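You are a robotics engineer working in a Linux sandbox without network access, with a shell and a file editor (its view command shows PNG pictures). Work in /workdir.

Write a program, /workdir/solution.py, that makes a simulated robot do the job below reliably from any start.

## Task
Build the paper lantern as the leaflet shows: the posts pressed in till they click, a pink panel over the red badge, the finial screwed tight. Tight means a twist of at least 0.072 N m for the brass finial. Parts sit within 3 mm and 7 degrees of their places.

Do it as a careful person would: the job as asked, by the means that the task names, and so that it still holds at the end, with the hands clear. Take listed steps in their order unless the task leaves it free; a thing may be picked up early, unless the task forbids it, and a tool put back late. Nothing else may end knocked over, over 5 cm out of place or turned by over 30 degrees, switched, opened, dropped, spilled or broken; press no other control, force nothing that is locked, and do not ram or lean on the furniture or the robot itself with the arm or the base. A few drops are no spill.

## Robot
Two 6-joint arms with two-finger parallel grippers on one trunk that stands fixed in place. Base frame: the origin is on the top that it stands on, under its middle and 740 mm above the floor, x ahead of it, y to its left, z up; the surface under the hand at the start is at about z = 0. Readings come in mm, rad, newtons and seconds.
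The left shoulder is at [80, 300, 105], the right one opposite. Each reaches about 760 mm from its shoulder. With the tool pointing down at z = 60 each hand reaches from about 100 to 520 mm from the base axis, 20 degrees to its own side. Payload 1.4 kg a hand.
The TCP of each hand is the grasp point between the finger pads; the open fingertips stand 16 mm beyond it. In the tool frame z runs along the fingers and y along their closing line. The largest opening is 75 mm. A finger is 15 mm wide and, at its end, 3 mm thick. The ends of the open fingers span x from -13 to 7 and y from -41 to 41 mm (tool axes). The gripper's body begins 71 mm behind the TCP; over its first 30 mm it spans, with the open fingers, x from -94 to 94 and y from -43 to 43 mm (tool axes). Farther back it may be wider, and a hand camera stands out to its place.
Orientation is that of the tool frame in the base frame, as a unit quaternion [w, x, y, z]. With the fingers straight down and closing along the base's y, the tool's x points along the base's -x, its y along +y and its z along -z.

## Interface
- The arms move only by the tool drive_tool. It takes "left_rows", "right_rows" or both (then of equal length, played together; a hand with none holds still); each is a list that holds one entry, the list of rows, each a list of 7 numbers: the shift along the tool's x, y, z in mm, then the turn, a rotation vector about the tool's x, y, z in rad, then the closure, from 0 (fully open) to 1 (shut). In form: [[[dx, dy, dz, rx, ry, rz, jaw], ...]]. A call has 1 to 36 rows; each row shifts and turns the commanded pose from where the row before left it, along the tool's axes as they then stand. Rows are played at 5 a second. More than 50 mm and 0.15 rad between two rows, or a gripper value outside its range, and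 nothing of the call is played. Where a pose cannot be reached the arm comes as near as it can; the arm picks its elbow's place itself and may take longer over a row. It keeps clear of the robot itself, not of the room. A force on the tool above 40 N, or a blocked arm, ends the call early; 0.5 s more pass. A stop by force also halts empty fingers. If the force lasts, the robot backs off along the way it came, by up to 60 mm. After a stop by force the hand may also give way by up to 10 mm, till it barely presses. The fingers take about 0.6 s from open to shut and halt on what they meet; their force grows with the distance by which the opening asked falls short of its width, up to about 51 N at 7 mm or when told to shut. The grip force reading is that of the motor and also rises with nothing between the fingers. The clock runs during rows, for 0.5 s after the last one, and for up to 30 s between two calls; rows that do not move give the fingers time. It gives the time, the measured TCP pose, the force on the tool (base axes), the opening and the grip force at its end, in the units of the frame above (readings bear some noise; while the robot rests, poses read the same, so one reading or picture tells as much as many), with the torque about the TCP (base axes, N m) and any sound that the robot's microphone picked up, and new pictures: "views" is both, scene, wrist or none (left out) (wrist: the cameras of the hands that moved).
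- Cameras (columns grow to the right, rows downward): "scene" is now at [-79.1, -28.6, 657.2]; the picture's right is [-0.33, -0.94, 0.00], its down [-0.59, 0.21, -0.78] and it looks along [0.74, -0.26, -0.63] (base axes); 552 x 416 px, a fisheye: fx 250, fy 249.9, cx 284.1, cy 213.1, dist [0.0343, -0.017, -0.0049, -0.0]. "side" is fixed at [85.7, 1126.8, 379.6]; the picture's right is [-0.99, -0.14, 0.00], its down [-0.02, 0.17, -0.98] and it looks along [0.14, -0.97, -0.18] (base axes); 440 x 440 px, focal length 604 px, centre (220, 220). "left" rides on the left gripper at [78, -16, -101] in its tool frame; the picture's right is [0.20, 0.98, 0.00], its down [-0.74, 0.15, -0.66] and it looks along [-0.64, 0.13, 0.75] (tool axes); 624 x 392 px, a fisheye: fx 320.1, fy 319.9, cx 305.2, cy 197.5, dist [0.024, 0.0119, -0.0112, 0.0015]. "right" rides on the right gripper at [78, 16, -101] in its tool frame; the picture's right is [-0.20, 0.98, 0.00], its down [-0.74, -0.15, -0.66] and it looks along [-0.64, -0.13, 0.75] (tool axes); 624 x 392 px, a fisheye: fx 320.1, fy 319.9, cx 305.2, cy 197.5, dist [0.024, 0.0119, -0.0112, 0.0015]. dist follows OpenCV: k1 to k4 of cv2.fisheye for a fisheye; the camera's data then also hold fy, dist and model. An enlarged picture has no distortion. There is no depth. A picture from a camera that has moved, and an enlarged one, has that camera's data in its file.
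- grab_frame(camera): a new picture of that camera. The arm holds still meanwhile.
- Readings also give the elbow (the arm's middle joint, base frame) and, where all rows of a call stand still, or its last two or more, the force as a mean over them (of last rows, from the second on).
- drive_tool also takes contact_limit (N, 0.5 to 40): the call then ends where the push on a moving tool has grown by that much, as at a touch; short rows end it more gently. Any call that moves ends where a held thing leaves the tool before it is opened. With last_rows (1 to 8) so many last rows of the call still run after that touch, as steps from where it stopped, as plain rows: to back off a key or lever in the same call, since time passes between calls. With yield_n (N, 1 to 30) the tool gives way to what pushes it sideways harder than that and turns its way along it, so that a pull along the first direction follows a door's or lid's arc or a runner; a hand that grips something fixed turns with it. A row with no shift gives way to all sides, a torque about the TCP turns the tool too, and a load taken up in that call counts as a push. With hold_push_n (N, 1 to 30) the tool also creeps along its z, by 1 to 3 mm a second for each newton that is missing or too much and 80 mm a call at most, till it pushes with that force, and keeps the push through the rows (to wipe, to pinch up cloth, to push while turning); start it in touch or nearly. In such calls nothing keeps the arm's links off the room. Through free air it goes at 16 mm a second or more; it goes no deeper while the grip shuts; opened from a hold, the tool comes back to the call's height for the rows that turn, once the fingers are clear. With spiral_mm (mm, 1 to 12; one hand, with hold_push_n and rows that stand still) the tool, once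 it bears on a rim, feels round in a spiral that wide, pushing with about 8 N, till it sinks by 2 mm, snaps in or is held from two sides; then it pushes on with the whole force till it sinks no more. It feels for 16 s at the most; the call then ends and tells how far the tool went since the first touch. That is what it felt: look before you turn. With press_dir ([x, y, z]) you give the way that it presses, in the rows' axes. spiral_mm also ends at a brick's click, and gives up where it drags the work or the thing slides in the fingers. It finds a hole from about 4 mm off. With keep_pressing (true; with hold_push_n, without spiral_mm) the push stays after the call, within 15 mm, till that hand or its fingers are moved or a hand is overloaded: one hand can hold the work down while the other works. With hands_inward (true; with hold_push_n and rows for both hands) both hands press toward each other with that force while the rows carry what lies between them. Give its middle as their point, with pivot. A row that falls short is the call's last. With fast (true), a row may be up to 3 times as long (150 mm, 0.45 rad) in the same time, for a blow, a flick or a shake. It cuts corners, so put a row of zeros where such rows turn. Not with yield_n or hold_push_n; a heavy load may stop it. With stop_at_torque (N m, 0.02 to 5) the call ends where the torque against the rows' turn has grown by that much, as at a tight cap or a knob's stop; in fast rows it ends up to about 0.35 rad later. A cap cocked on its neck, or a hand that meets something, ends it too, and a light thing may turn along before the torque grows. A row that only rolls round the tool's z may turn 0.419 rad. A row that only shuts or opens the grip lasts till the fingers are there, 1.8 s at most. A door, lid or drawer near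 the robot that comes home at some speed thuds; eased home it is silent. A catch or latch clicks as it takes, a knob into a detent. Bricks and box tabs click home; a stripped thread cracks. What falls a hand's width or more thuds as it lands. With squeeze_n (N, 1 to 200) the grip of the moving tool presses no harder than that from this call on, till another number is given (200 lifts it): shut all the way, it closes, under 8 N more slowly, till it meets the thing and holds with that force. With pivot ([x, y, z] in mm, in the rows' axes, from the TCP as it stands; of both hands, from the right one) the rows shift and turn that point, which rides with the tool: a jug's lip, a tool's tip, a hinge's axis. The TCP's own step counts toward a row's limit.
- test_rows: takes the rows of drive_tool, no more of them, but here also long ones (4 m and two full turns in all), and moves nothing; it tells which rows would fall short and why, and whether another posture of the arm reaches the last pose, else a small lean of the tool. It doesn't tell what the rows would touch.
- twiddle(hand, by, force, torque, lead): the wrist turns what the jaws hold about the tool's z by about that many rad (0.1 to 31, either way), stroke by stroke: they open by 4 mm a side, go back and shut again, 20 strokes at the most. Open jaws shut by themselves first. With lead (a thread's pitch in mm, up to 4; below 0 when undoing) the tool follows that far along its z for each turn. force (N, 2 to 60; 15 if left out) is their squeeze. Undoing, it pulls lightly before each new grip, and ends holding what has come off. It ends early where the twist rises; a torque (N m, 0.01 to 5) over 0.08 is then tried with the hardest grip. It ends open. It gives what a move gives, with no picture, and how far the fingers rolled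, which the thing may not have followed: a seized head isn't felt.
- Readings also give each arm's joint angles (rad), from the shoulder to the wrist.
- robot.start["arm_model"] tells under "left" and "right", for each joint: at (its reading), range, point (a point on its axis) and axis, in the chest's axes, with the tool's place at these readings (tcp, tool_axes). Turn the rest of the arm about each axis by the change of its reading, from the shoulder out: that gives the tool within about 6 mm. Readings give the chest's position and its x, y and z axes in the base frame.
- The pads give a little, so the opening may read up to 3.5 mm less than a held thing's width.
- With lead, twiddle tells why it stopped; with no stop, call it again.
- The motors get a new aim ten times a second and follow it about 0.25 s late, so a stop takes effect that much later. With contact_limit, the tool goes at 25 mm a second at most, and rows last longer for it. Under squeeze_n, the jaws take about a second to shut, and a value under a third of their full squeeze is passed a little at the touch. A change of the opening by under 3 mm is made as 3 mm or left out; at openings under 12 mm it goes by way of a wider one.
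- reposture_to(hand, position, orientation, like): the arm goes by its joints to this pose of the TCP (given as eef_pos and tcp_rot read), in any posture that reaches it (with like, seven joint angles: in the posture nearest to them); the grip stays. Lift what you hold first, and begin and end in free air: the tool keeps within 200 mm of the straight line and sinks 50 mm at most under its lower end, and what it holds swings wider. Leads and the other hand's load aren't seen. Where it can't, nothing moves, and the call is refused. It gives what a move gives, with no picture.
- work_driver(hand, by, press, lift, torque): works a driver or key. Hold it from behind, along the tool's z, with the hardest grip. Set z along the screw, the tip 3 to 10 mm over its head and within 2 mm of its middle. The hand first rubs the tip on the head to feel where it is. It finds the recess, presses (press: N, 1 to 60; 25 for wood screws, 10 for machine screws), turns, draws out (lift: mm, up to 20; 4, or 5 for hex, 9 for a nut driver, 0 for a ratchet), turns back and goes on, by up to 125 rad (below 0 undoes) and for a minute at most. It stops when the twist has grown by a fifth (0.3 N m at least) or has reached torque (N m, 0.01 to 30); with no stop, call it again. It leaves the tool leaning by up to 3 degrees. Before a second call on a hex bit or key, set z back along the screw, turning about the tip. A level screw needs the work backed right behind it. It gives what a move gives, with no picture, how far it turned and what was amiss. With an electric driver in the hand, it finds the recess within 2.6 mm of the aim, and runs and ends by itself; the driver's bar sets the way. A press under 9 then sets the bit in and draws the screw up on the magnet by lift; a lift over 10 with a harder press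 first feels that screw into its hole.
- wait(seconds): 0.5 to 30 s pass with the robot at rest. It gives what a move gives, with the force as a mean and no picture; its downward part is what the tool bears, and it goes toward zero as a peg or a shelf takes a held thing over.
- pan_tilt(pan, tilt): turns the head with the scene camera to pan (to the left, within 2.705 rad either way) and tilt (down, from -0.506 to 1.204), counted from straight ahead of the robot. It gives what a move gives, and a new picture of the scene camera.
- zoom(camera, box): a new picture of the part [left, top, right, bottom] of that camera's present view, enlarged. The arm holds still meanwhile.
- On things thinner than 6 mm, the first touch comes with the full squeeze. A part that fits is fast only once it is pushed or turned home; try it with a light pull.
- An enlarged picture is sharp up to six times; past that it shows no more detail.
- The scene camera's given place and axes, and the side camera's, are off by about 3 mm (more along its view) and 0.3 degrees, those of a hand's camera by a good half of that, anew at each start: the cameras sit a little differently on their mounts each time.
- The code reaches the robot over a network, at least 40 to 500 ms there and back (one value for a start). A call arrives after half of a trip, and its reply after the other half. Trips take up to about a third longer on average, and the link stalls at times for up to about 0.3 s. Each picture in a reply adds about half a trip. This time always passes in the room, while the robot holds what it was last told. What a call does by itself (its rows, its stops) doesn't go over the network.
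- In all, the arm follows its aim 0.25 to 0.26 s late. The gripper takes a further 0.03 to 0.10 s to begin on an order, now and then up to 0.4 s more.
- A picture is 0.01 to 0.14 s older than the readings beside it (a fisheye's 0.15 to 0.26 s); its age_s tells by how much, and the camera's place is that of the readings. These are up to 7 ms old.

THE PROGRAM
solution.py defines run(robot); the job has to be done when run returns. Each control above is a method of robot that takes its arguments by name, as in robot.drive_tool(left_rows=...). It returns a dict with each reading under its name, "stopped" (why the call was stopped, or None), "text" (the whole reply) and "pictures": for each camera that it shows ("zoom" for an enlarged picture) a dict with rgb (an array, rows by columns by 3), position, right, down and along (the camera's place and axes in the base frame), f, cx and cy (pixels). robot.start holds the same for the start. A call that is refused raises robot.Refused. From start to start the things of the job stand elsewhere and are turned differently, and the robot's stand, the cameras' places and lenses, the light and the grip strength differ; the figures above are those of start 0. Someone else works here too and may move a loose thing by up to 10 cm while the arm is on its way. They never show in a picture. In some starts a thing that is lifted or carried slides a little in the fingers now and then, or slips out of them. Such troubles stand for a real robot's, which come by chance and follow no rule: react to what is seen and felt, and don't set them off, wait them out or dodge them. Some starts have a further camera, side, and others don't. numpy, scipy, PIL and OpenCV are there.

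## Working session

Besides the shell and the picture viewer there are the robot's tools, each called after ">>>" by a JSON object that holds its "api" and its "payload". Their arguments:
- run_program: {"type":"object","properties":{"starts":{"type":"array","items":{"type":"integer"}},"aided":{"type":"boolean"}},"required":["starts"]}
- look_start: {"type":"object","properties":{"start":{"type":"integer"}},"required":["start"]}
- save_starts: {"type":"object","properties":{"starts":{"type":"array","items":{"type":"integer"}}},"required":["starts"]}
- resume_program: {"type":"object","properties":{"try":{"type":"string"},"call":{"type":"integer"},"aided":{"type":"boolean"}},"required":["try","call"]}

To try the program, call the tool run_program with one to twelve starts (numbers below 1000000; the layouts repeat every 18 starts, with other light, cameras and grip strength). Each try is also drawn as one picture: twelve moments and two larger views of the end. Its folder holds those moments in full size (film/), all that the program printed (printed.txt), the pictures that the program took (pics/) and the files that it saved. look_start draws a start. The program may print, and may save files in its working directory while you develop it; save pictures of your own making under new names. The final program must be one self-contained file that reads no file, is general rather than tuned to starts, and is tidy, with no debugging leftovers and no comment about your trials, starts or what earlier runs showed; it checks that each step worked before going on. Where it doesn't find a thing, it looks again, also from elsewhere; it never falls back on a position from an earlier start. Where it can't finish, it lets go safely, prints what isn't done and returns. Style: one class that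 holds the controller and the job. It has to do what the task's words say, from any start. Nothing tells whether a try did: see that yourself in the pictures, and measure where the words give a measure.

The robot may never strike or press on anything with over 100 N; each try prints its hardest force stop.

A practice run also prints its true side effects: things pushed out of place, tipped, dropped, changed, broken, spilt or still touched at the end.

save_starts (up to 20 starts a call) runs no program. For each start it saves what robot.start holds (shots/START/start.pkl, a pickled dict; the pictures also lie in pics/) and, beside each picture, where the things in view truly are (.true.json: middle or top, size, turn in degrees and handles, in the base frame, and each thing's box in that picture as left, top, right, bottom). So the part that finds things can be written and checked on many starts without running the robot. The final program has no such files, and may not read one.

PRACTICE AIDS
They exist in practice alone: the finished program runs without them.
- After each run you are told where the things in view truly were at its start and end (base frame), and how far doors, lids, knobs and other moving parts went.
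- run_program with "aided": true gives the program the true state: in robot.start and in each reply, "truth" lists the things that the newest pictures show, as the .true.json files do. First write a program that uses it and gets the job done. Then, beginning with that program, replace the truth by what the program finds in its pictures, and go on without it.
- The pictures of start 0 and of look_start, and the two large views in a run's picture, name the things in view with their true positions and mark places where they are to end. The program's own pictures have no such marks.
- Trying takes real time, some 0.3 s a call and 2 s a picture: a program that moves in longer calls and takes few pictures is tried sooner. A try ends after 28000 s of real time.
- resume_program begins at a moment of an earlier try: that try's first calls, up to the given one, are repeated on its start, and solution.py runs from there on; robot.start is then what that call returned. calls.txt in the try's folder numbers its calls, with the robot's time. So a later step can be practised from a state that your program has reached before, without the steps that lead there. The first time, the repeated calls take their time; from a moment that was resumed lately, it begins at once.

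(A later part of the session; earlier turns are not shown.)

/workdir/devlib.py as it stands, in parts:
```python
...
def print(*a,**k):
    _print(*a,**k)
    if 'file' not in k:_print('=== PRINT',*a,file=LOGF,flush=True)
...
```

View /workdir/tmp/m.png

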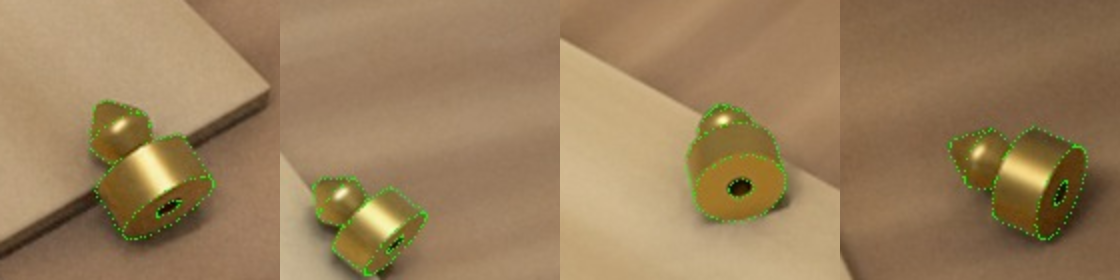

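>>> {"api": "run_program", "payload": {"starts": [110,111,114,115,117,119,120,121,122,123,124,125], "aided": true}}

```text
start 110: the program ran to its end; ended at 1094 s after 624 calls; force stops 0; side effects: none; picture: runs/031_start110/film.png
truly, at the start (base frame, mm): lantern base middle [267.0, -99.0, 13.0], turned -89.0 degrees; lantern panel middle [239.0, 197.0, 63.0], turned -92.0 degrees; lantern panel middle [379.0, 191.0, 63.0], turned -92.0 degrees; lantern panel middle [309.0, 194.0, 63.0], turned -92.0 degrees; lantern panel middle [448.0, 189.0, 63.0], turned -92.0 degrees; battery tea light middle [289.0, -569.0, 24.0], turned 51.0 degrees; top frame middle [254.0, -338.0, 39.0], turned -79.0 degrees; lantern roof middle [430.0, -355.0, 34.0], turned -90.0 degrees; lantern post middle [232.0, 85.0, 77.0], turned -92.0 degrees; lantern post middle [302.0, 82.0, 77.0], turned -92.0 degrees; lantern post middle [372.0, 80.0, 77.0], turned -92.0 degrees; lantern post middle [442.0, 77.0, 77.0], turned -92.0 degrees; brass finial middle [387.0, -565.0, 12.0], turned 151.0 degrees; roof board middle [355.0, -400.0, 4.0], turned -90.0 degrees; tea towel middle [326.0, 417.0, 21.0], its own corners [[207.0, 488.0, 7.0], [207.0, 332.0, 19.0], [443.0, 346.0, 7.0], [443.0, 487.0, 7.0]], 32% lying open; linen tray middle [325.0, 415.0, 20.0], turned -90.0 degrees
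truly, at the end (base frame, mm): lantern base middle [262.0, -101.0, 13.0], turned -122.0 degrees; lantern panel middle [300.0, -124.0, 81.0], turned -122.0 degrees; lantern panel middle [285.0, -64.0, 81.0], turned 148.0 degrees; lantern panel middle [226.0, -78.0, 81.0], turned -122.0 degrees; lantern panel middle [240.0, -138.0, 81.0], turned 148.0 degrees; battery tea light middle [263.0, -102.0, 38.0], turned 111.0 degrees; top frame middle [262.0, -101.0, 169.0], turned -123.0 degrees; lantern roof middle [264.0, -101.0, 167.0], turned -33.0 degrees; lantern post middle [322.0, -88.0, 81.0], turned 147.0 degrees; lantern post middle [203.0, -115.0, 81.0], turned 148.0 degrees; lantern post middle [276.0, -161.0, 81.0], turned 148.0 degrees; lantern post middle [249.0, -42.0, 81.0], turned 148.0 degrees; brass finial middle [262.0, -101.0, 207.0], turned 110.0 degrees; tea towel middle [326.0, 417.0, 21.0], its own corners [[207.0, 488.0, 7.0], [207.0, 332.0, 19.0], [443.0, 346.0, 7.0], [443.0, 487.0, 7.0]], 32% lying open; linen tray middle [325.0, 415.0, 20.0], turned -90.0 degrees; post board middle [340.0, 153.0, 13.0], turned -92.0 degrees
built
calls 624 pics 147 clock 1094.1 real 1669

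start 111: the program ran to its end; ended at 1496 s after 714 calls; force stops 1, the hardest at 40 N; side effects: none; picture: runs/031_start111/film.png
truly, at the start (base frame, mm): lantern base middle [307.0, 212.0, 13.0], turned -92.0 degrees; lantern panel middle [229.0, 543.0, 63.0], turned -102.0 degrees; lantern panel middle [366.0, 514.0, 63.0], turned -102.0 degrees; lantern panel middle [297.0, 529.0, 63.0], turned -102.0 degrees; lantern panel middle [434.0, 500.0, 63.0], turned -102.0 degrees; battery tea light middle [321.0, -237.0, 24.0], turned -76.0 degrees; top frame middle [159.0, -18.0, 36.0], turned -71.0 degrees; lantern roof middle [430.0, -5.0, 34.0], turned -90.0 degrees; lantern post middle [204.0, 434.0, 77.0], turned -102.0 degrees; lantern post middle [272.0, 420.0, 77.0], turned -102.0 degrees; lantern post middle [341.0, 405.0, 77.0], turned -102.0 degrees; lantern post middle [409.0, 391.0, 77.0], turned -102.0 degrees; brass finial middle [423.0, -215.0, 12.0], turned 34.0 degrees; tea towel middle [326.0, 767.0, 21.0], its own corners [[207.0, 838.0, 7.0], [207.0, 682.0, 19.0], [443.0, 696.0, 7.0], [443.0, 837.0, 7.0]], 32% lying open; post board middle [321.0, 483.0, 13.0], turned -102.0 degrees; linen tray middle [325.0, 765.0, 20.0], turned -90.0 degrees
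truly, at the end (base frame, mm): lantern base middle [305.0, 214.0, 13.0], turned -112.0 degrees; lantern panel middle [265.0, 229.0, 81.0], turned 69.0 degrees; lantern panel middle [291.0, 174.0, 81.0], turned 159.0 degrees; lantern panel middle [346.0, 199.0, 81.0], turned 69.0 degrees; lantern panel middle [321.0, 254.0, 81.0], turned 159.0 degrees; battery tea light middle [305.0, 213.0, 38.0], turned -35.0 degrees; top frame middle [306.0, 214.0, 169.0], turned 67.0 degrees; lantern roof middle [306.0, 212.0, 167.0], turned -113.0 degrees; lantern post middle [330.0, 158.0, 81.0], turned 158.0 degrees; lantern post middle [362.0, 238.0, 81.0], turned -111.0 degrees; lantern post middle [250.0, 190.0, 81.0], turned -112.0 degrees; lantern post middle [282.0, 270.0, 81.0], turned -111.0 degrees; brass finial middle [306.0, 214.0, 207.0], turned 81.0 degrees; lid middle [630.0, -290.0, 88.0], turned -86.0 degrees; biscuit tin middle [630.0, -290.0, 43.0], turned -86.0 degrees; post board middle [321.0, 483.0, 13.0], turned -102.0 degrees
the left arm was stopped in row 1 (left hand): the force on the tool passed its limit at 40 N (the readings are from after the stop); the commanded pose is now the measured one
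the finial is not where it was
the finial is not where it was
the finial is not where it was
the finial is not where it was
built
calls 714 pics 196 clock 1495.7 real 2113

start 114: the program ran to its end; ended at 218 s after 149 calls; force stops 0; side effects: none; picture: runs/031_start114/film.png
truly, at the start (base frame, mm): lantern base middle [272.0, -164.0, 13.0], turned -75.0 degrees; lantern panel middle [213.0, 137.0, 63.0], turned -91.0 degrees; lantern panel middle [353.0, 135.0, 63.0], turned -91.0 degrees; lantern panel middle [283.0, 136.0, 63.0], turned -91.0 degrees; lantern panel middle [423.0, 134.0, 63.0], turned -91.0 degrees; battery tea light middle [194.0, -542.0, 29.0], turned -82.0 degrees; top frame middle [272.0, -405.0, 39.0], turned -90.0 degrees; lantern roof middle [492.0, -490.0, 34.0], turned 126.0 degrees; lantern post middle [210.0, 25.0, 77.0], turned -91.0 degrees; lantern post middle [280.0, 24.0, 77.0], turned -91.0 degrees; lantern post middle [350.0, 23.0, 77.0], turned -91.0 degrees; lantern post middle [420.0, 22.0, 77.0], turned -91.0 degrees; brass finial middle [287.0, -567.0, 20.0], turned 85.0 degrees; tea towel middle [326.0, 367.0, 21.0], its own corners [[207.0, 438.0, 7.0], [207.0, 282.0, 19.0], [443.0, 296.0, 7.0], [443.0, 437.0, 7.0]], 32% lying open; linen tray middle [325.0, 365.0, 20.0], turned -90.0 degrees; roof board middle [355.0, -450.0, 4.0], turned -90.0 degrees
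truly, at the end (base frame, mm): lantern base middle [192.0, -175.0, 13.0], turned -76.0 degrees; lantern panel middle [213.0, 137.0, 63.0], turned -91.0 degrees; lantern panel middle [353.0, 135.0, 63.0], turned -91.0 degrees; lantern panel middle [283.0, 136.0, 63.0], turned -91.0 degrees; lantern panel middle [423.0, 134.0, 63.0], turned -91.0 degrees; battery tea light middle [194.0, -542.0, 29.0], turned -82.0 degrees; top frame middle [272.0, -405.0, 39.0], turned -90.0 degrees; lantern roof middle [492.0, -490.0, 34.0], turned 126.0 degrees; lantern post middle [210.0, 25.0, 77.0], turned -91.0 degrees; lantern post middle [280.0, 24.0, 77.0], turned -91.0 degrees; lantern post middle [350.0, 23.0, 77.0], turned -91.0 degrees; lantern post middle [420.0, 22.0, 77.0], turned -91.0 degrees; brass finial middle [287.0, -567.0, 20.0], turned 85.0 degrees; roof board middle [355.0, -450.0, 4.0], turned -90.0 degrees; leaflet middle [605.0, -170.0, 133.0], turned -90.0 degrees; post board middle [315.0, 96.0, 13.0], turned -91.0 degrees
the right camera does not find the base
the right camera does not find the base
the right camera does not find the base
the right camera does not find the base
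the right camera does not find the base
the right camera does not find the base
the right camera does not find the base
the right camera does not find the base
   ~~~~~~~~~~~~~^^^^^^
  File "solution.py", line 2050, in fit_next
    if self.ready(plan.arm, part):
       ~~~~~~~~~~^^^^^^^^^^^^^^^^
  File "solution.py", line 2040, in ready
    self.calibrate(arm)
    ~~~~~~~~~~~~~~^^^^^
  File "solution.py", line 1311, in calibrate
    raise Setback(f'the {arm.side} camera does not find the base')
<run_path>.Setback: the right camera does not find the base

calls 149 pics 80 clock 218.1 real 306

start 115: the program ran to its end; ended at 1123 s after 594 calls; force stops 1, the hardest at 40 N; side effects: none; picture: runs/031_start115/film.png
truly, at the start (base frame, mm): lantern base middle [278.0, -99.0, 13.0], turned -76.0 degrees; lantern panel middle [212.0, 168.0, 63.0], turned -84.0 degrees; lantern panel middle [351.0, 184.0, 63.0], turned -84.0 degrees; lantern panel middle [281.0, 176.0, 63.0], turned -84.0 degrees; lantern panel middle [420.0, 192.0, 63.0], turned -84.0 degrees; battery tea light middle [131.0, -489.0, 24.0], turned 157.0 degrees; top frame middle [264.0, -347.0, 39.0], turned 71.0 degrees; lantern roof middle [430.0, -355.0, 34.0], turned -90.0 degrees; lantern post middle [222.0, 57.0, 77.0], turned -84.0 degrees; lantern post middle [292.0, 65.0, 77.0], turned -84.0 degrees; lantern post middle [362.0, 72.0, 77.0], turned -84.0 degrees; lantern post middle [431.0, 80.0, 77.0], turned -84.0 degrees; brass finial middle [394.0, -558.0, 12.0], turned 85.0 degrees; roof board middle [355.0, -400.0, 4.0], turned -90.0 degrees; tea towel middle [326.0, 417.0, 21.0], its own corners [[207.0, 488.0, 7.0], [207.0, 332.0, 19.0], [443.0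, 346.0, 7.0], [443.0, 487.0, 7.0]], 32% lying open; linen tray middle [325.0, 415.0, 20.0], turned -90.0 degrees
truly, at the end (base frame, mm): lantern base middle [275.0, -98.0, 13.0], turned -99.0 degrees; lantern panel middle [233.0, -92.0, 81.0], turned -98.0 degrees; lantern panel middle [282.0, -55.0, 81.0], turned 171.0 degrees; lantern panel middle [319.0, -105.0, 81.0], turned -99.0 degrees; lantern panel middle [270.0, -141.0, 81.0], turned 172.0 degrees; battery tea light middle [276.0, -98.0, 38.0], turned -92.0 degrees; top frame middle [276.0, -99.0, 169.0], turned 80.0 degrees; lantern roof middle [276.0, -97.0, 167.0], turned -100.0 degrees; lantern post middle [325.0, -63.0, 81.0], turned 171.0 degrees; lantern post middle [227.0, -134.0, 81.0], turned 171.0 degrees; lantern post middle [311.0, -148.0, 81.0], turned -99.0 degrees; lantern post middle [240.0, -49.0, 81.0], turned 171.0 degrees; brass finial middle [276.0, -99.0, 207.0], turned -165.0 degrees; post board middle [319.0, 140.0, 13.0], turned -84.0 degrees; leaflet middle [605.0, -120.0, 133.0], turned -90.0 degrees; roof board middle [355.0, -400.0, 4.0], turned -90.0 degrees
the right arm was stopped in row 2 (right hand): the force on the tool passed its limit at 40 N (the readings are from after the stop); the commanded pose is now the measured one
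built
calls 594 pics 144 clock 1122.9 real 1761

start 117: the program ran to its end; ended at 434 s after 234 calls; force stops 0; side effects: none; picture: runs/031_start117/film.png
truly, at the start (base frame, mm): lantern base middle [289.0, 228.0, 13.0], turned -109.0 degrees; lantern panel middle [226.0, 521.0, 63.0], turned -88.0 degrees; lantern panel middle [366.0, 525.0, 63.0], turned -88.0 degrees; lantern panel middle [296.0, 523.0, 63.0], turned -88.0 degrees; lantern panel middle [436.0, 527.0, 63.0], turned -88.0 degrees; battery tea light middle [393.0, -152.0, 32.0], turned -55.0 degrees; top frame middle [272.0, -5.0, 39.0], turned -90.0 degrees; lantern roof middle [430.0, -5.0, 34.0], turned -90.0 degrees; lantern post middle [228.0, 409.0, 77.0], turned -88.0 degrees; lantern post middle [298.0, 411.0, 77.0], turned -88.0 degrees; lantern post middle [368.0, 413.0, 77.0], turned -88.0 degrees; lantern post middle [438.0, 415.0, 77.0], turned -88.0 degrees; brass finial middle [347.0, -228.0, 12.0], turned 21.0 degrees; tea towel middle [326.0, 767.0, 21.0], its own corners [[207.0, 838.0, 7.0], [207.0, 682.0, 19.0], [443.0, 696.0, 7.0], [443.0, 837.0, 7.0]], 32% lying open; linen tray middle [325.0, 765.0, 20.0], turned -90.0 degrees; lid middle [630.0, -290.0, 88.0], turned -86.0 degrees
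truly, at the end (base frame, mm): lantern base middle [290.0, 228.0, 13.0], turned -108.0 degrees; lantern panel middle [330.0, 214.0, 81.0], turned -108.0 degrees; lantern panel middle [366.0, 525.0, 63.0], turned -88.0 degrees; lantern panel middle [296.0, 523.0, 63.0], turned -88.0 degrees; lantern panel middle [436.0, 527.0, 63.0], turned -88.0 degrees; battery tea light middle [290.0, 228.0, 38.0], turned 1.0 degrees; top frame middle [272.0, -5.0, 39.0], turned -90.0 degrees; lantern roof middle [430.0, -5.0, 34.0], turned -90.0 degrees; lantern post middle [317.0, 174.0, 81.0], turned -108.0 degrees; lantern post middle [345.0, 255.0, 81.0], turned -109.0 degrees; lantern post middle [263.0, 283.0, 81.0], turned -108.0 degrees; lantern post middle [236.0, 201.0, 81.0], turned -108.0 degrees; brass finial middle [347.0, -228.0, 12.0], turned 21.0 degrees; roof board middle [355.0, -50.0, 4.0], turned -90.0 degrees; leaflet middle [618.0, 219.0, 133.0], turned -91.0 degrees; post board middle [330.0, 484.0, 13.0], turned -88.0 degrees
the pink panel 1 is not where it was
no free way for the left arm
no free way for the left arm
no free way for the left arm
no free way for the left arm
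no free way for the left arm
no arm can put a pink panel in its place
no arm can put a pink panel in its place
(lambda: self.fit_next(sort), lambda: not self.open_seats(sort))
                         ~~~~~~~~~~~~~^^^^^^
  File "solution.py", line 2049, in fit_next
    plan, part, seat = self.choose(sort)
                       ~~~~~~~~~~~^^^^^^
  File "solution.py", line 2032, in choose
    raise Setback(f'no arm can put a {sort} in its place')
<run_path>.Setback: no arm can put a pink panel in its place

calls 234 pics 88 clock 433.4 real 655

start 119: the program ran to its end; ended at 1024 s after 597 calls; force stops 0; side effects: none; picture: runs/031_start119/film.png
truly, at the start (base frame, mm): lantern base middle [305.0, -133.0, 13.0], turned -115.0 degrees; lantern panel middle [221.0, 173.0, 63.0], turned -93.0 degrees; lantern panel middle [361.0, 166.0, 63.0], turned -93.0 degrees; lantern panel middle [291.0, 170.0, 63.0], turned -93.0 degrees; lantern panel middle [431.0, 162.0, 63.0], turned -93.0 degrees; battery tea light middle [291.0, -501.0, 32.0], turned -80.0 degrees; top frame middle [253.0, -363.0, 39.0], turned -112.0 degrees; lantern roof middle [430.0, -355.0, 34.0], turned -90.0 degrees; lantern post middle [213.0, 62.0, 77.0], turned -93.0 degrees; lantern post middle [283.0, 58.0, 77.0], turned -93.0 degrees; lantern post middle [353.0, 54.0, 77.0], turned -93.0 degrees; lantern post middle [423.0, 50.0, 77.0], turned -93.0 degrees; brass finial middle [368.0, -506.0, 20.0], turned -38.0 degrees; roof board middle [355.0, -400.0, 4.0], turned -90.0 degrees; tea towel middle [326.0, 417.0, 21.0], its own corners [[207.0, 488.0, 7.0], [207.0, 332.0, 19.0], [443.0, 346.0, 7.0], [443.0, 487.0, 7.0]], 32% lying open; linen tray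 middle [325.0, 415.0, 20.0], turned -90.0 degrees
truly, at the end (base frame, mm): lantern base middle [303.0, -135.0, 13.0], turned -131.0 degrees; lantern panel middle [336.0, -163.0, 81.0], turned -131.0 degrees; lantern panel middle [332.0, -103.0, 81.0], turned -41.0 degrees; lantern panel middle [271.0, -107.0, 81.0], turned -131.0 degrees; lantern panel middle [276.0, -167.0, 81.0], turned 139.0 degrees; battery tea light middle [304.0, -135.0, 38.0], turned -17.0 degrees; top frame middle [304.0, -135.0, 169.0], turned -133.0 degrees; lantern roof middle [304.0, -134.0, 166.0], turned -42.0 degrees; lantern post middle [365.0, -131.0, 81.0], turned -131.0 degrees; lantern post middle [308.0, -196.0, 81.0], turned -131.0 degrees; lantern post middle [243.0, -139.0, 81.0], turned -131.0 degrees; lantern post middle [300.0, -74.0, 81.0], turned -132.0 degrees; brass finial middle [304.0, -135.0, 207.0], turned 47.0 degrees; tea towel middle [326.0, 417.0, 21.0], its own corners [[207.0, 488.0, 7.0], [207.0, 332.0, 19.0], [443.0, 346.0, 7.0], [443.0, 487.0, 7.0]], 32% lying open; linen tray middle [325.0, 415.0, 20.0], turned -90.0 degrees; post board middle [322.0, 128.0, 13.0], turned -93.0 degrees
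built
calls 597 pics 149 clock 1023.9 real 1762

start 120: the program ran to its end; ended at 1314 s after 748 calls; force stops 1, the hardest at 41 N; side effects: none; picture: runs/031_start120/film.png
truly, at the start (base frame, mm): lantern base middle [263.0, -133.0, 13.0], turned -101.0 degrees; lantern panel middle [214.0, 198.0, 63.0], turned -94.0 degrees; lantern panel middle [354.0, 188.0, 63.0], turned -94.0 degrees; lantern panel middle [284.0, 193.0, 63.0], turned -94.0 degrees; lantern panel middle [423.0, 183.0, 63.0], turned -94.0 degrees; battery tea light middle [384.0, -492.0, 32.0], turned 84.0 degrees; top frame middle [187.0, -453.0, 37.0], turned -70.0 degrees; lantern roof middle [430.0, -355.0, 34.0], turned -90.0 degrees; lantern post middle [204.0, 86.0, 77.0], turned -94.0 degrees; lantern post middle [274.0, 81.0, 77.0], turned -94.0 degrees; lantern post middle [344.0, 76.0, 77.0], turned -94.0 degrees; lantern post middle [413.0, 71.0, 77.0], turned -94.0 degrees; brass finial middle [335.0, -590.0, 12.0], turned 16.0 degrees; roof board middle [355.0, -400.0, 4.0], turned -90.0 degrees; tea towel middle [326.0, 417.0, 21.0], its own corners [[207.0, 488.0, 7.0], [207.0, 332.0, 19.0], [443.0, 346.0, 7.0], [443.0, 487.0, 7.0]], 32% lying open; linen tray middle [325.0, 415.0, 20.0], turned -90.0 degrees
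truly, at the end (base frame, mm): lantern base middle [261.0, -131.0, 13.0], turned -131.0 degrees; lantern panel middle [294.0, -160.0, 81.0], turned -131.0 degrees; lantern panel middle [289.0, -99.0, 81.0], turned 139.0 degrees; lantern panel middle [228.0, -103.0, 81.0], turned -131.0 degrees; lantern panel middle [233.0, -165.0, 81.0], turned 139.0 degrees; battery tea light middle [261.0, -131.0, 38.0], turned 118.0 degrees; top frame middle [261.0, -131.0, 169.0], turned 48.0 degrees; lantern roof middle [262.0, -132.0, 167.0], turned -42.0 degrees; lantern post middle [322.0, -127.0, 81.0], turned -131.0 degrees; lantern post middle [200.0, -136.0, 81.0], turned -132.0 degrees; lantern post middle [265.0, -192.0, 81.0], turned 139.0 degrees; lantern post middle [257.0, -71.0, 81.0], turned 139.0 degrees; brass finial middle [261.0, -131.0, 207.0], turned -172.0 degrees; post board middle [311.0, 151.0, 13.0], turned -94.0 degrees; roof board middle [355.0, -400.0, 4.0], turned -90.0 degrees; leaflet middle [620.0, -167.0, 133.0], turned -87.0 degrees
the left arm was stopped in row 2 (left hand): the force on the tool passed its limit at 41 N (the readings are from after the stop); the commanded pose is now the measured one
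the finial has slipped from the fingers
built
calls 748 pics 173 clock 1314.0 real 1979

start 121: the program ran to its end; ended at 1044 s after 651 calls; force stops 3, the hardest at 41 N; side effects: none; picture: runs/031_start121/film.png
truly, at the start (base frame, mm): lantern base middle [315.0, -158.0, 13.0], turned -98.0 degrees; lantern panel middle [212.0, 115.0, 63.0], turned -80.0 degrees; lantern panel middle [350.0, 138.0, 63.0], turned -80.0 degrees; lantern panel middle [281.0, 127.0, 63.0], turned -80.0 degrees; lantern panel middle [419.0, 150.0, 63.0], turned -80.0 degrees; battery tea light middle [367.0, -588.0, 27.0], turned 118.0 degrees; top frame middle [232.0, -421.0, 39.0], turned 178.0 degrees; lantern roof middle [430.0, -405.0, 34.0], turned -90.0 degrees; lantern post middle [229.0, 4.0, 77.0], turned -80.0 degrees; lantern post middle [298.0, 16.0, 77.0], turned -80.0 degrees; lantern post middle [367.0, 28.0, 77.0], turned -80.0 degrees; lantern post middle [436.0, 39.0, 77.0], turned -80.0 degrees; brass finial middle [123.0, -528.0, 12.0], turned -34.0 degrees; tea towel middle [326.0, 367.0, 21.0], its own corners [[207.0, 438.0, 7.0], [207.0, 282.0, 19.0], [443.0, 296.0, 7.0], [443.0, 437.0, 7.0]], 32% lying open; linen tray middle [325.0, 365.0, 20.0], turned -90.0 degrees; roof board middle [355.0, -450.0, 4.0], turned -90.0 degrees
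truly, at the end (base frame, mm): lantern base middle [312.0, -159.0, 13.0], turned -109.0 degrees; lantern panel middle [354.0, -174.0, 81.0], turned -109.0 degrees; lantern panel middle [327.0, -118.0, 81.0], turned 161.0 degrees; lantern panel middle [272.0, -145.0, 81.0], turned -109.0 degrees; lantern panel middle [299.0, -200.0, 81.0], turned 161.0 degrees; battery tea light middle [312.0, -160.0, 38.0], turned -158.0 degrees; top frame middle [313.0, -159.0, 169.0], turned -110.0 degrees; lantern roof middle [312.0, -160.0, 167.0], turned -110.0 degrees; lantern post middle [368.0, -133.0, 81.0], turned 161.0 degrees; lantern post middle [286.0, -104.0, 81.0], turned -19.0 degrees; lantern post middle [258.0, -186.0, 81.0], turned -109.0 degrees; lantern post middle [339.0, -214.0, 81.0], turned -109.0 degrees; brass finial middle [313.0, -159.0, 207.0], turned 172.0 degrees; leaflet middle [605.0, -170.0, 133.0], turned -90.0 degrees; post board middle [320.0, 93.0, 13.0], turned -80.0 degrees; roof board middle [355.0, -450.0, 4.0], turned -90.0 degrees
the right arm was stopped in row 3 (right hand): the force on the tool passed its limit at 40 N (the readings are from after the stop); the commanded pose is now the measured one
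the right arm was stopped in row 2 (right hand): the force on the tool passed its limit at 41 N (the readings are from after the stop); the commanded pose is now the measured one
the right arm was stopped in row 1 (right hand): the force on the tool passed its limit at 40 N (the readings are from after the stop); the commanded pose is now the measured one
built
calls 651 pics 149 clock 1044.0 real 1703

start 122: the program ran to its end; ended at 1171 s after 659 calls; force stops 0; side effects: none; picture: runs/031_start122/film.png
truly, at the start (base frame, mm): lantern base middle [318.0, -149.0, 13.0], turned -108.0 degrees; lantern panel middle [232.0, 151.0, 63.0], turned -93.0 degrees; lantern panel middle [372.0, 144.0, 63.0], turned -93.0 degrees; lantern panel middle [302.0, 147.0, 63.0], turned -93.0 degrees; lantern panel middle [442.0, 140.0, 63.0], turned -93.0 degrees; battery tea light middle [342.0, -651.0, 24.0], turned -30.0 degrees; top frame middle [179.0, -476.0, 37.0], turned 161.0 degrees; lantern roof middle [399.0, -467.0, 34.0], turned 86.0 degrees; lantern post middle [225.0, 39.0, 77.0], turned -93.0 degrees; lantern post middle [295.0, 36.0, 77.0], turned -93.0 degrees; lantern post middle [365.0, 32.0, 77.0], turned -93.0 degrees; lantern post middle [435.0, 29.0, 77.0], turned -93.0 degrees; brass finial middle [261.0, -631.0, 12.0], turned -162.0 degrees; tea towel middle [326.0, 367.0, 21.0], its own corners [[207.0, 438.0, 7.0], [207.0, 282.0, 19.0], [443.0, 296.0, 7.0], [443.0, 437.0, 7.0]], 32% lying open; linen tray middle [325.0, 365.0, 20.0], turned -90.0 degrees; roof board middle [355.0, -450.0, 4.0], turned -90.0 degrees
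truly, at the end (base frame, mm): lantern base middle [317.0, -149.0, 13.0], turned -109.0 degrees; lantern panel middle [358.0, -164.0, 81.0], turned -109.0 degrees; lantern panel middle [331.0, -109.0, 81.0], turned 160.0 degrees; lantern panel middle [277.0, -135.0, 81.0], turned -109.0 degrees; lantern panel middle [303.0, -190.0, 81.0], turned 161.0 degrees; battery tea light middle [318.0, -150.0, 38.0], turned 41.0 degrees; top frame middle [318.0, -149.0, 169.0], turned -110.0 degrees; lantern roof middle [319.0, -149.0, 167.0], turned 159.0 degrees; lantern post middle [372.0, -123.0, 81.0], turned -110.0 degrees; lantern post middle [263.0, -175.0, 81.0], turned -110.0 degrees; lantern post middle [344.0, -204.0, 81.0], turned 160.0 degrees; lantern post middle [291.0, -94.0, 81.0], turned -110.0 degrees; brass finial middle [318.0, -149.0, 207.0], turned -147.0 degrees; post board middle [333.0, 106.0, 13.0], turned -93.0 degrees; leaflet middle [631.0, -179.0, 133.0], turned -90.0 degrees; roof board middle [355.0, -450.0, 4.0], turned -90.0 degrees
built
calls 659 pics 152 clock 1170.7 real 1780

start 123: the program ran to its end; ended at 1049 s after 600 calls; force stops 0; side effects: none; picture: runs/031_start123/film.png
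truly, at the start (base frame, mm): lantern base middle [303.0, -81.0, 13.0], turned -65.0 degrees; lantern panel middle [233.0, 200.0, 63.0], turned -92.0 degrees; lantern panel middle [373.0, 196.0, 63.0], turned -92.0 degrees; lantern panel middle [303.0, 198.0, 63.0], turned -92.0 degrees; lantern panel middle [443.0, 194.0, 63.0], turned -92.0 degrees; battery tea light middle [188.0, -472.0, 28.0], turned -19.0 degrees; top frame middle [192.0, -339.0, 38.0], turned 127.0 degrees; lantern roof middle [360.0, -375.0, 34.0], turned -66.0 degrees; lantern post middle [228.0, 88.0, 77.0], turned -92.0 degrees; lantern post middle [298.0, 86.0, 77.0], turned -92.0 degrees; lantern post middle [368.0, 84.0, 77.0], turned -92.0 degrees; lantern post middle [438.0, 82.0, 77.0], turned -92.0 degrees; brass finial middle [450.0, -498.0, 20.0], turned 148.0 degrees; roof board middle [355.0, -400.0, 4.0], turned -90.0 degrees; tea towel middle [326.0, 417.0, 21.0], its own corners [[207.0, 488.0, 7.0], [207.0, 332.0, 19.0], [443.0, 346.0, 7.0], [443.0, 487.0, 7.0]], 32% lying open; linen tray middle [325.0, 415.0, 20.0], turned -90.0 degrees
truly, at the end (base frame, mm): lantern base middle [317.0, -44.0, 13.0], turned -81.0 degrees; lantern panel middle [275.0, -51.0, 81.0], turned -81.0 degrees; lantern panel middle [310.0, -1.0, 81.0], turned -171.0 degrees; lantern panel middle [360.0, -36.0, 81.0], turned -80.0 degrees; lantern panel middle [325.0, -87.0, 81.0], turned -170.0 degrees; battery tea light middle [318.0, -44.0, 38.0], turned 90.0 degrees; top frame middle [318.0, -44.0, 169.0], turned 98.0 degrees; lantern roof middle [319.0, -45.0, 167.0], turned -82.0 degrees; lantern post middle [353.0, 6.0, 81.0], turned -171.0 degrees; lantern post middle [367.0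, -79.0, 81.0], turned -171.0 degrees; lantern post middle [282.0, -93.0, 81.0], turned -171.0 degrees; lantern post middle [268.0, -8.0, 81.0], turned -171.0 degrees; brass finial middle [318.0, -44.0, 207.0], turned -79.0 degrees; post board middle [335.0, 158.0, 13.0], turned -92.0 degrees; tea towel middle [326.0, 417.0, 21.0], its own corners [[207.0, 488.0, 7.0], [207.0, 332.0, 19.0], [443.0, 346.0, 7.0], [443.0, 487.0, 7.0]], 32% lying open; linen tray middle [325.0, 415.0, 20.0], turned -90.0 degrees
the base is not where it was
the finial is not where it was
built
calls 600 pics 159 clock 1048.5 real 1756

start 124: the program ran to its end; ended at 1201 s after 681 calls; force stops 0; side effects: none; picture: runs/031_start124/film.png
truly, at the start (base frame, mm): lantern base middle [279.0, -136.0, 13.0], turned -121.0 degrees; lantern panel middle [236.0, 178.0, 63.0], turned -105.0 degrees; lantern panel middle [371.0, 142.0, 63.0], turned -105.0 degrees; lantern panel middle [304.0, 160.0, 63.0], turned -105.0 degrees; lantern panel middle [439.0, 123.0, 63.0], turned -105.0 degrees; battery tea light middle [472.0, -490.0, 32.0], turned 178.0 degrees; top frame middle [272.0, -355.0, 39.0], turned -90.0 degrees; lantern roof middle [430.0, -355.0, 34.0], turned -90.0 degrees; lantern post middle [205.0, 70.0, 77.0], turned -105.0 degrees; lantern post middle [273.0, 52.0, 77.0], turned -105.0 degrees; lantern post middle [340.0, 34.0, 77.0], turned -105.0 degrees; lantern post middle [408.0, 16.0, 77.0], turned -105.0 degrees; brass finial middle [265.0, -571.0, 12.0], turned -2.0 degrees; roof board middle [355.0, -400.0, 4.0], turned -90.0 degrees; tea towel middle [326.0, 417.0, 21.0], its own corners [[207.0, 488.0, 7.0], [207.0, 332.0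, 19.0], [443.0, 346.0, 7.0], [443.0, 487.0, 7.0]], 32% lying open; linen tray middle [325.0, 415.0, 20.0], turned -90.0 degrees
truly, at the end (base frame, mm): lantern base middle [274.0, -133.0, 13.0], turned -151.0 degrees; lantern panel middle [296.0, -172.0, 81.0], turned -151.0 degrees; lantern panel middle [237.0, -155.0, 81.0], turned -61.0 degrees; lantern panel middle [253.0, -97.0, 81.0], turned -151.0 degrees; lantern panel middle [312.0, -112.0, 81.0], turned -61.0 degrees; battery tea light middle [274.0, -134.0, 38.0], turned -81.0 degrees; top frame middle [274.0, -134.0, 169.0], turned -152.0 degrees; lantern roof middle [275.0, -133.0, 167.0], turned -62.0 degrees; lantern post middle [333.0, -151.0, 81.0], turned -151.0 degrees; lantern post middle [257.0, -192.0, 81.0], turned -151.0 degrees; lantern post middle [216.0, -117.0, 81.0], turned -151.0 degrees; lantern post middle [291.0, -75.0, 81.0], turned -151.0 degrees; brass finial middle [274.0, -134.0, 207.0], turned 154.0 degrees; post board middle [324.0, 113.0, 13.0], turned -105.0 degrees; tea towel middle [326.0, 417.0, 21.0], its own corners [[207.0, 488.0, 7.0], [207.0, 332.0, 19.0], [443.0, 346.0, 7.0], [443.0, 487.0, 7.0]], 32% lying open; linen tray middle [325.0, 415.0, 20.0], turned -90.0 degrees
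the finial is not where it was
built
calls 681 pics 177 clock 1200.3 real 1876

start 125: the program ran to its end; ended at 976 s after 573 calls; force stops 0; side effects: none; picture: runs/031_start125/film.png
truly, at the start (base frame, mm): lantern base middle [269.0, -60.0, 13.0], turned -128.0 degrees; lantern panel middle [231.0, 204.0, 63.0], turned -90.0 degrees; lantern panel middle [371.0, 203.0, 63.0], turned -90.0 degrees; lantern panel middle [301.0, 203.0, 63.0], turned -90.0 degrees; lantern panel middle [441.0, 203.0, 63.0], turned -90.0 degrees; battery tea light middle [402.0, -486.0, 28.0], turned -16.0 degrees; top frame middle [246.0, -298.0, 39.0], turned -17.0 degrees; lantern roof middle [416.0, -371.0, 34.0], turned -175.0 degrees; lantern post middle [229.0, 92.0, 77.0], turned -90.0 degrees; lantern post middle [299.0, 91.0, 77.0], turned -90.0 degrees; lantern post middle [369.0, 91.0, 77.0], turned -90.0 degrees; lantern post middle [439.0, 91.0, 77.0], turned -90.0 degrees; brass finial middle [204.0, -425.0, 14.0], turned -156.0 degrees; roof board middle [355.0, -350.0, 4.0], turned -90.0 degrees; post board middle [334.0, 163.0, 13.0], turned -90.0 degrees; tea towel middle [326.0, 467.0, 21.0], its own corners [[207.0, 538.0, 7.0], [207.0, 382.0, 19.0], [443.0, 396.0, 7.0], [443.0, 537.0, 7.0]], 32% lying open
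truly, at the end (base frame, mm): lantern base middle [267.0, -59.0, 13.0], turned -149.0 degrees; lantern panel middle [289.0, -96.0, 81.0], turned -149.0 degrees; lantern panel middle [230.0, -82.0, 81.0], turned -59.0 degrees; lantern panel middle [244.0, -22.0, 81.0], turned -149.0 degrees; lantern panel middle [304.0, -36.0, 81.0], turned -59.0 degrees; battery tea light middle [266.0, -59.0, 38.0], turned 58.0 degrees; top frame middle [267.0, -59.0, 169.0], turned 30.0 degrees; lantern roof middle [267.0, -60.0, 167.0], turned -150.0 degrees; lantern post middle [326.0, -74.0, 81.0], turned -149.0 degrees; lantern post middle [252.0, -118.0, 81.0], turned -149.0 degrees; lantern post middle [208.0, -44.0, 81.0], turned -149.0 degrees; lantern post middle [282.0, 0.0, 81.0], turned -149.0 degrees; brass finial middle [267.0, -59.0, 207.0], turned -154.0 degrees; teapot lid middle [646.0, 397.0, 129.0], turned -70.0 degrees; post board middle [334.0, 163.0, 13.0], turned -90.0 degrees; tea towel middle [326.0, 467.0, 21.0], its own corners [[207.0, 538.0, 7.0], [207.0, 382.0, 19.0], [443.0, 396.0, 7.0], [443.0, 537.0, 7.0]], 32% lying open
the finial is not where it was
built
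calls 573 pics 139 clock 976.4 real 1580
```

```bash
cd /workdir; python - <<'E'
import re,glob
for f in sorted(glob.glob('runs/031_*/log.txt')):
    L=open(f).read().split('\n');o=[];last=None
    for l in L:
        m=re.search(r"(STROKE \w+|FEEL [\d.]+ [-\d.]+|TEST begin).*base', ([-\d.]+).*roof', ([-\d.]+).*inial', ([-\d.]+), \d+, ([\d.]+)",l)
        if m:
            y=float(m[4])-float(m[3]);d='' if last is None else '%+.0f'%((y-last[0]+180)%360-180);db='' if last is None or abs(float(m[2])-last[1])<1.5 else '[b%+.0f]'%(float(m[2])-last[1]);last=(y,float(m[2]))
            o.append(m[1].replace('STROKE ','S').replace('True','').replace('False','x').replace('FEEL ','F').replace('TEST begin','|||')+':'+d+db)
        elif re.search(r'FEEL 0 ',l):o.append('i'+l.split()[4])
    print(f[9:17],' '.join(o[-22:]))
E
```

```text
start110 S: S:-104 S:-103 S:-89 S:-26 i0.089 F19 0.155:-9 F19 0.103:-2 |||:+0 F7 -0.855:+0 F10 -0.794:+0 F14 -0.815:+0 F45 -0.630:-4[b-29]
start111 S: S:-90 Sx:-1 i0.102 F19 0.017:-35 S:-90 S:-91 S:-64 S:-27 i0.084 F20.5 0.188:+0 F20.5 0.114:-1 |||:+0 F7 -0.841:+0 F10 -0.861:+0 F14 -0.834:-2 F45 -0.632:-2[b-20]
start114 
start115 S: S:+168 S:-92 S:-48 S:-5 i0.097 F19 0.119:+0 F19 0.121:+0 |||:+0 F7 -0.817:+0 F10 -0.816:+0 F14 -0.805:+0 F45 -0.610:-2[b-23]
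start117 
start119 S: S:-99 S:-100 S:-89 S:-55 S:-11 i0.138 F19 0.020:-34 S:-53 i0.129 F20.5 0.125:+1 F20.5 0.129:+0 |||:+0 F7 -0.788:+0 F10 -0.790:-1 F14 -0.741:+1 F45 -0.585:-9[b-13]
start120 S: S:-89 S:-89 S:-89 S:-64 S:-11 S:-6 i0.092 F19 0.140:-2 F19 0.109:-1 |||:+0 F7 -0.794:+0 F10 -0.786:+0 F14 -0.742:-1 F45 -0.611:-2[b-30]
start121 S: Sx:-5 i0.139 F19 -0.024:-35 S:-99 S:-98 S:-100 S:-79 Sx:-23 i0.104 F20.5 0.160:-2 F20.5 0.182:-1 |||:+0 F7 -0.849:+0 F10 -0.784:+1 F14 -0.782:+0 F45 -0.631:-4[b-9]
start122 i0.097 F19 0.045: i0.135 F20.5 -0.023:-138 S:+163 S:-98 S:-98 S:-100 S:-91 i0.126 F22.0 0.183:-1 F22.0 0.142:-7 |||:+0 F7 -0.825:-1 F10 -0.803:-2 F14 -0.794:-6 F45 -0.662:-11
start123 S: S:-109 S:-102 S:-46 S:-5 i0.093 F19 0.185:-2 F19 0.138:-1 |||:+0 F7 -0.814:+0 F10 -0.779:+0 F14 -0.750:-3 F45 -0.632:-2[b-19]
start124 S: S:-99 S:-101 Sx:-6 i0.103 F19 0.016:-34 S:-100 S:-84 Sx:-5 i0.115 F20.5 0.200:-2 F20.5 0.110:-8 |||:+0 F7 -0.828:+0 F10 -0.822:-2 F14 -0.825:+0 F45 -0.633:-4[b-27]
start125 i0.119 F19 -0.013: S:-39 S:-100 S:-99 Sx:-15 i0.103 F20.5 0.196:-12 F20.5 0.111:-26 |||:+0 F7 -0.839:-2 F10 -0.810:-1 F14 -0.776:-1 F45 -0.647:-13[b-21]
```

```bash
cd /workdir && for s in 122 125 124 119 115; do echo "== $s"; grep -E "TWIST|FEEL|STROKE|TEST begin" runs/031_start$s/log.txt | tail -56 | sed -E "s/.*TWIST ([-0-9.]+) w ([0-9.]+) hd [-0-9]+ g ([0-9.]+).*/\1/; s/^#[0-9]+ t[0-9]+ +//; s/\(' base', ([-0-9]+).0, 0, 13.0\), \(' roof', ([-0-9]+).0, ([0-9]), ([0-9]+).0\), \('inial', ([-0-9]+).0, ([0-9]), ([0-9]+).0\)/b\1 r\2 f\5 z\7/; s/\]$/]\n/" | tr '\n' ' ' | sed 's/\]  /\n/g'; echo; done
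```

```text
== 122
0.117 FEEL 20.5 -0.023 [b-108 r162 f108 z209
STROKE True h 1.29  STROKE True h 0.70 [b-108 r161 f-90 z208
STROKE True h 0.42 [b-108 r161 f172 z208
STROKE True h 0.14 [b-108 r162 f75 z208
STROKE True h 0.00 [b-108 r162 f-25 z207
STROKE True h 0.00 [b-108 r161 f-117 z207
0.117 0.065 0.109 0.155 0.187 0.116 FEEL 0 0.126  0.194 0.269 0.350 0.308 FEEL 22.0 0.183 [b-108 r160 f-119 z207
0.152 0.262 0.268 0.219 0.323 0.270 FEEL 22.0 0.142 [b-109 r160 f-126 z207
TEST begin [b-109 r160 f-126 z207
0.125 0.198 0.139 0.207 0.169 0.163 FEEL 7 -0.825 [b-109 r160 f-127 z207
0.170 0.200 0.178 0.222 0.248 0.134 FEEL 10 -0.803 [b-109 r160 f-129 z207
0.155 0.135 0.130 0.199 0.277 0.286 FEEL 14 -0.794 [b-109 r160 f-135 z207
0.188 0.347 0.326 0.324 0.302 0.390 FEEL 45 -0.662 [b-109 r159 f-147 z207

== 125
0.089 FEEL 19 -0.013 [b-128 r-129 f175 z209
STROKE True h 1.48  STROKE True h 1.20  STROKE True h 0.93  STROKE True h 0.65 [b-128 r-129 f136 z208
STROKE True h 0.15 [b-128 r-128 f37 z207
STROKE True h 0.00 [b-128 r-129 f-63 z207
STROKE False h 0.00 [b-128 r-128 f-77 z207
0.107 0.103 0.101 0.106 0.117 0.086 FEEL 0 0.103  0.179 0.311 0.286 FEEL 20.5 0.196 [b-128 r-129 f-90 z207
0.248 0.253 0.319 0.138 0.229 0.127 FEEL 20.5 0.111 [b-128 r-129 f-116 z207
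TEST begin [b-128 r-129 f-116 z207
0.200 0.121 0.121 0.163 0.170 0.231 FEEL 7 -0.839 [b-128 r-129 f-118 z207
0.186 0.159 0.169 0.212 0.207 0.203 FEEL 10 -0.810 [b-128 r-130 f-120 z207
0.234 0.197 0.219 0.177 0.257 0.271 FEEL 14 -0.776 [b-128 r-130 f-121 z207
0.271 0.349 0.318 0.362 0.356 0.379 FEEL 45 -0.647 [b-149 r-150 f-154 z207

== 124
0.086 0.119 0.147 0.154 FEEL 19 0.016 [b-122 r-32 f29 z207
STROKE True h 0.00 [b-122 r-32 f-71 z207
STROKE True h 0.00 [b-122 r-33 f-156 z207
STROKE False h 0.00 [b-122 r-32 f-160 z207
0.069 0.067 0.106 0.123 0.136 0.141 FEEL 0 0.115  0.164 0.223 0.424 0.298 FEEL 20.5 0.200 [b-123 r-34 f-164 z207
0.161 0.180 0.062 0.239 0.327 0.318 FEEL 20.5 0.110 [b-124 r-35 f-173 z207
TEST begin [b-124 r-35 f-173 z207
0.165 0.177 0.153 0.178 0.172 0.179 FEEL 7 -0.828 [b-124 r-35 f-173 z207
0.202 0.205 0.143 0.211 0.106 0.224 FEEL 10 -0.822 [b-124 r-35 f-175 z207
0.259 0.199 0.033 0.219 0.211 0.214 FEEL 14 -0.825 [b-124 r-35 f-175 z207
0.224 0.351 0.406 0.348 0.373 0.358 FEEL 45 -0.633 [b-151 r-62 f154 z207

== 119
0.187 0.146 0.135 0.178 FEEL 19 0.020 [b-115 r-26 f124 z207
STROKE True h 0.00 [b-115 r-26 f71 z207
0.075 0.109 0.145 0.121 0.160 0.109 FEEL 0 0.129  0.228 0.271 0.308 0.255 0.236 0.200 FEEL 20.5 0.125 [b-116 r-27 f71 z207
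0.251 0.291 0.289 0.255 0.266 0.187 FEEL 20.5 0.129 [b-117 r-28 f70 z207
TEST begin [b-117 r-28 f70 z207
0.207 0.206 0.167 0.242 0.217 0.227 FEEL 7 -0.788 [b-117 r-28 f70 z207
0.155 0.190 0.198 0.254 0.188 0.221 FEEL 10 -0.790 [b-117 r-27 f70 z207
0.220 0.254 0.328 0.244 0.282 0.186 FEEL 14 -0.741 [b-118 r-29 f69 z207
0.294 0.387 0.438 0.443 0.439 0.370 FEEL 45 -0.585 [b-131 r-42 f47 z207

== 115
STROKE True h 1.01  STROKE True h 0.74 [b-76 r-76 f-162 z208
STROKE True h 0.14 [b-76 r-77 f5 z207
STROKE True h 0.00 [b-76 r-77 f-87 z207
STROKE True h 0.00 [b-76 r-77 f-135 z207
STROKE True h 0.00 [b-76 r-77 f-140 z207
0.085 0.121 0.023 0.107 0.110 0.121 FEEL 0 0.097  0.213 0.264 0.278 0.144 0.217 0.176 FEEL 19 0.119 [b-76 r-77 f-140 z207
0.224 0.242 0.319 0.248 0.129 0.152 FEEL 19 0.121 [b-76 r-77 f-140 z207
TEST begin [b-76 r-77 f-140 z207
0.135 0.192 0.200 0.200 0.152 0.173 FEEL 7 -0.817 [b-76 r-77 f-140 z207
0.225 0.176 0.219 0.148 0.236 0.140 FEEL 10 -0.816 [b-76 r-77 f-140 z207
0.186 0.198 0.200 0.235 0.152 0.188 FEEL 14 -0.805 [b-76 r-77 f-140 z207
0.317 0.375 0.373 0.390 0.440 0.372 FEEL 45 -0.610 [b-99 r-100 f-165 z207
```

```bash
cd /workdir && grep -E "===|placed|SLOT|checkpoint|see .*panel" runs/031_start117/log.txt | sed -n '14,60p' | cut -c1-170; awk '/placed pink/{f=1} f' runs/031_start117/log.txt | grep move | head -12 | cut -c1-90
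```

```text
#129 t223 === MOVED post 1 -0.8 -0.1 -1.9 | -0.1 -0.0 -0.0
#137 t238 placed post 1 0.0 0.0 0.0 | 0.0 0.0 0.0
#137 t238 checkpoint post1 call 137
#137 t238 === pick post 3 left tilt 8 z 88
#147 t252 === place post 3
#164 t279 placed post 3 0.0 0.0 0.0 | 0.0 0.0 0.0
#164 t279 checkpoint post3 call 164
#164 t279 === pick post 4 left tilt 12 z 88
#172 t292 === place post 4
#175 t299 === MOVED post 4 1.5 1.3 -1.3 | 0.6 0.4 -0.0
#189 t321 placed post 4 0.0 0.0 0.0 | 0.0 0.0 0.0
#189 t321 checkpoint post4 call 189
#189 t321 === pick pink panel 1 left tilt 12 z 57
   #193 t332 see left camera pink panel 1 True sc 0.61 sh 292 su 5 d 0.1 1.2 -0.0 | -4.6 0.0 0.3 cpu 0.16
   #196 t335 see left camera pink panel 1 False sc 0.39 sh 505 su 13 d 0.0 0.0 0.0 | -0.0 -0.0 0.0 cpu 0.12
   #197 t335 see left camera pink panel 1 False sc 0.44 sh 519 su 7 d 0.0 0.0 0.0 | 0.0 -0.0 -0.0 cpu 0.13
#198 t335 === LOSE pink panel 1
=== PRINT the pink panel 1 is not where it was
#198 t335 checkpoint lost198 call 198
   #202 t343 see scene pink panel 1 True sc 0.90 sh 1117 su 1 d -0.1 -0.5 -0.1 | -2.0 -0.1 -0.4 cpu 0.05
#202 t343 === pick pink panel 1 left tilt 12 z 57
=== PRINT no free way for the left arm
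#202 t343 === pick pink panel 1 left tilt 12 z 57
=== PRINT no free way for the left arm
#202 t343 === pick pink panel 1 left tilt 12 z 57
=== PRINT no free way for the left arm
#202 t343 === pick pink panel 1 left tilt 12 z 57
=== PRINT no free way for the left arm
#202 t343 === pick pink panel 1 left tilt 12 z 57
=== PRINT no free way for the left arm
#202 t343 === pick pink panel 1 left tilt 12 z 57
   #205 t384 see left camera pink panel 1 True sc 0.86 sh 362 su 3 d -0.7 1.8 -0.4 | 0.0 0.0 0.1 cpu 0.07
   #207 t386 see left camera pink panel 1 True sc 0.69 sh 424 su 3 d -0.2 0.5 -0.0 | 0.1 0.0 0.1 cpu 0.11
#210 t392 === place pink panel 1
   #215 t401 see scene pink panel 1 True sc 0.82 sh 1213 su 1 d -0.2 0.5 0.7 | 0.3 -0.0 -0.1 cpu 0.16
   #215 t401 see left camera pink panel 1 False sc 0.47 sh 394 su 1 d -0.0 0.0 0.0 | 0.0 0.0 -0.0 cpu 0.16
   #218 t405 see scene pink panel 1 True sc 0.84 sh 889 su 2 d -0.3 -0.2 -2.2 | 0.0 0.3 0.5 cpu 0.24
   #218 t405 see left camera pink panel 1 True sc 0.76 sh 390 su 2 d 0.6 -0.4 0.8 | -0.1 -0.1 -0.1 cpu 0.16
#221 t414    SLOT True rel -0.5 0.5 97.6 | 6.3 -1.5 -0.3
   #225 t417 see left camera pink panel 1 True sc 0.88 sh 177 su 3 d -5.1 0.0 1.5 | -0.1 -0.9 0.1 cpu 0.07
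   #225 t417 see scene pink panel 1 True sc 0.90 sh 830 su 3 d 3.8 -0.2 -3.8 | -0.1 1.2 0.2 cpu 0.05
#225 t417 === MOVED pink panel 1 -1.3 -0.2 -2.2 | -0.2 0.3 0.3
   #234 t433 see scene pink panel 1 True sc 0.87 sh 761 su 1 d 0.1 -0.3 -0.5 | -0.0 0.1 -0.4 cpu 0.06
   #234 t433 see left camera pink panel 1 None sc 0.68 sh 86 su 0 d 0.0 -0.0 0.0 | -0.0 -0.0 -0.0 cpu 0.12
#234 t433 placed pink panel 1 0.1 -0.3 -0.5 | -0.0 0.1 -0.4
#234 t433 checkpoint pinkpanel1 call 234
=== PRINT no arm can put a pink panel in its place
```

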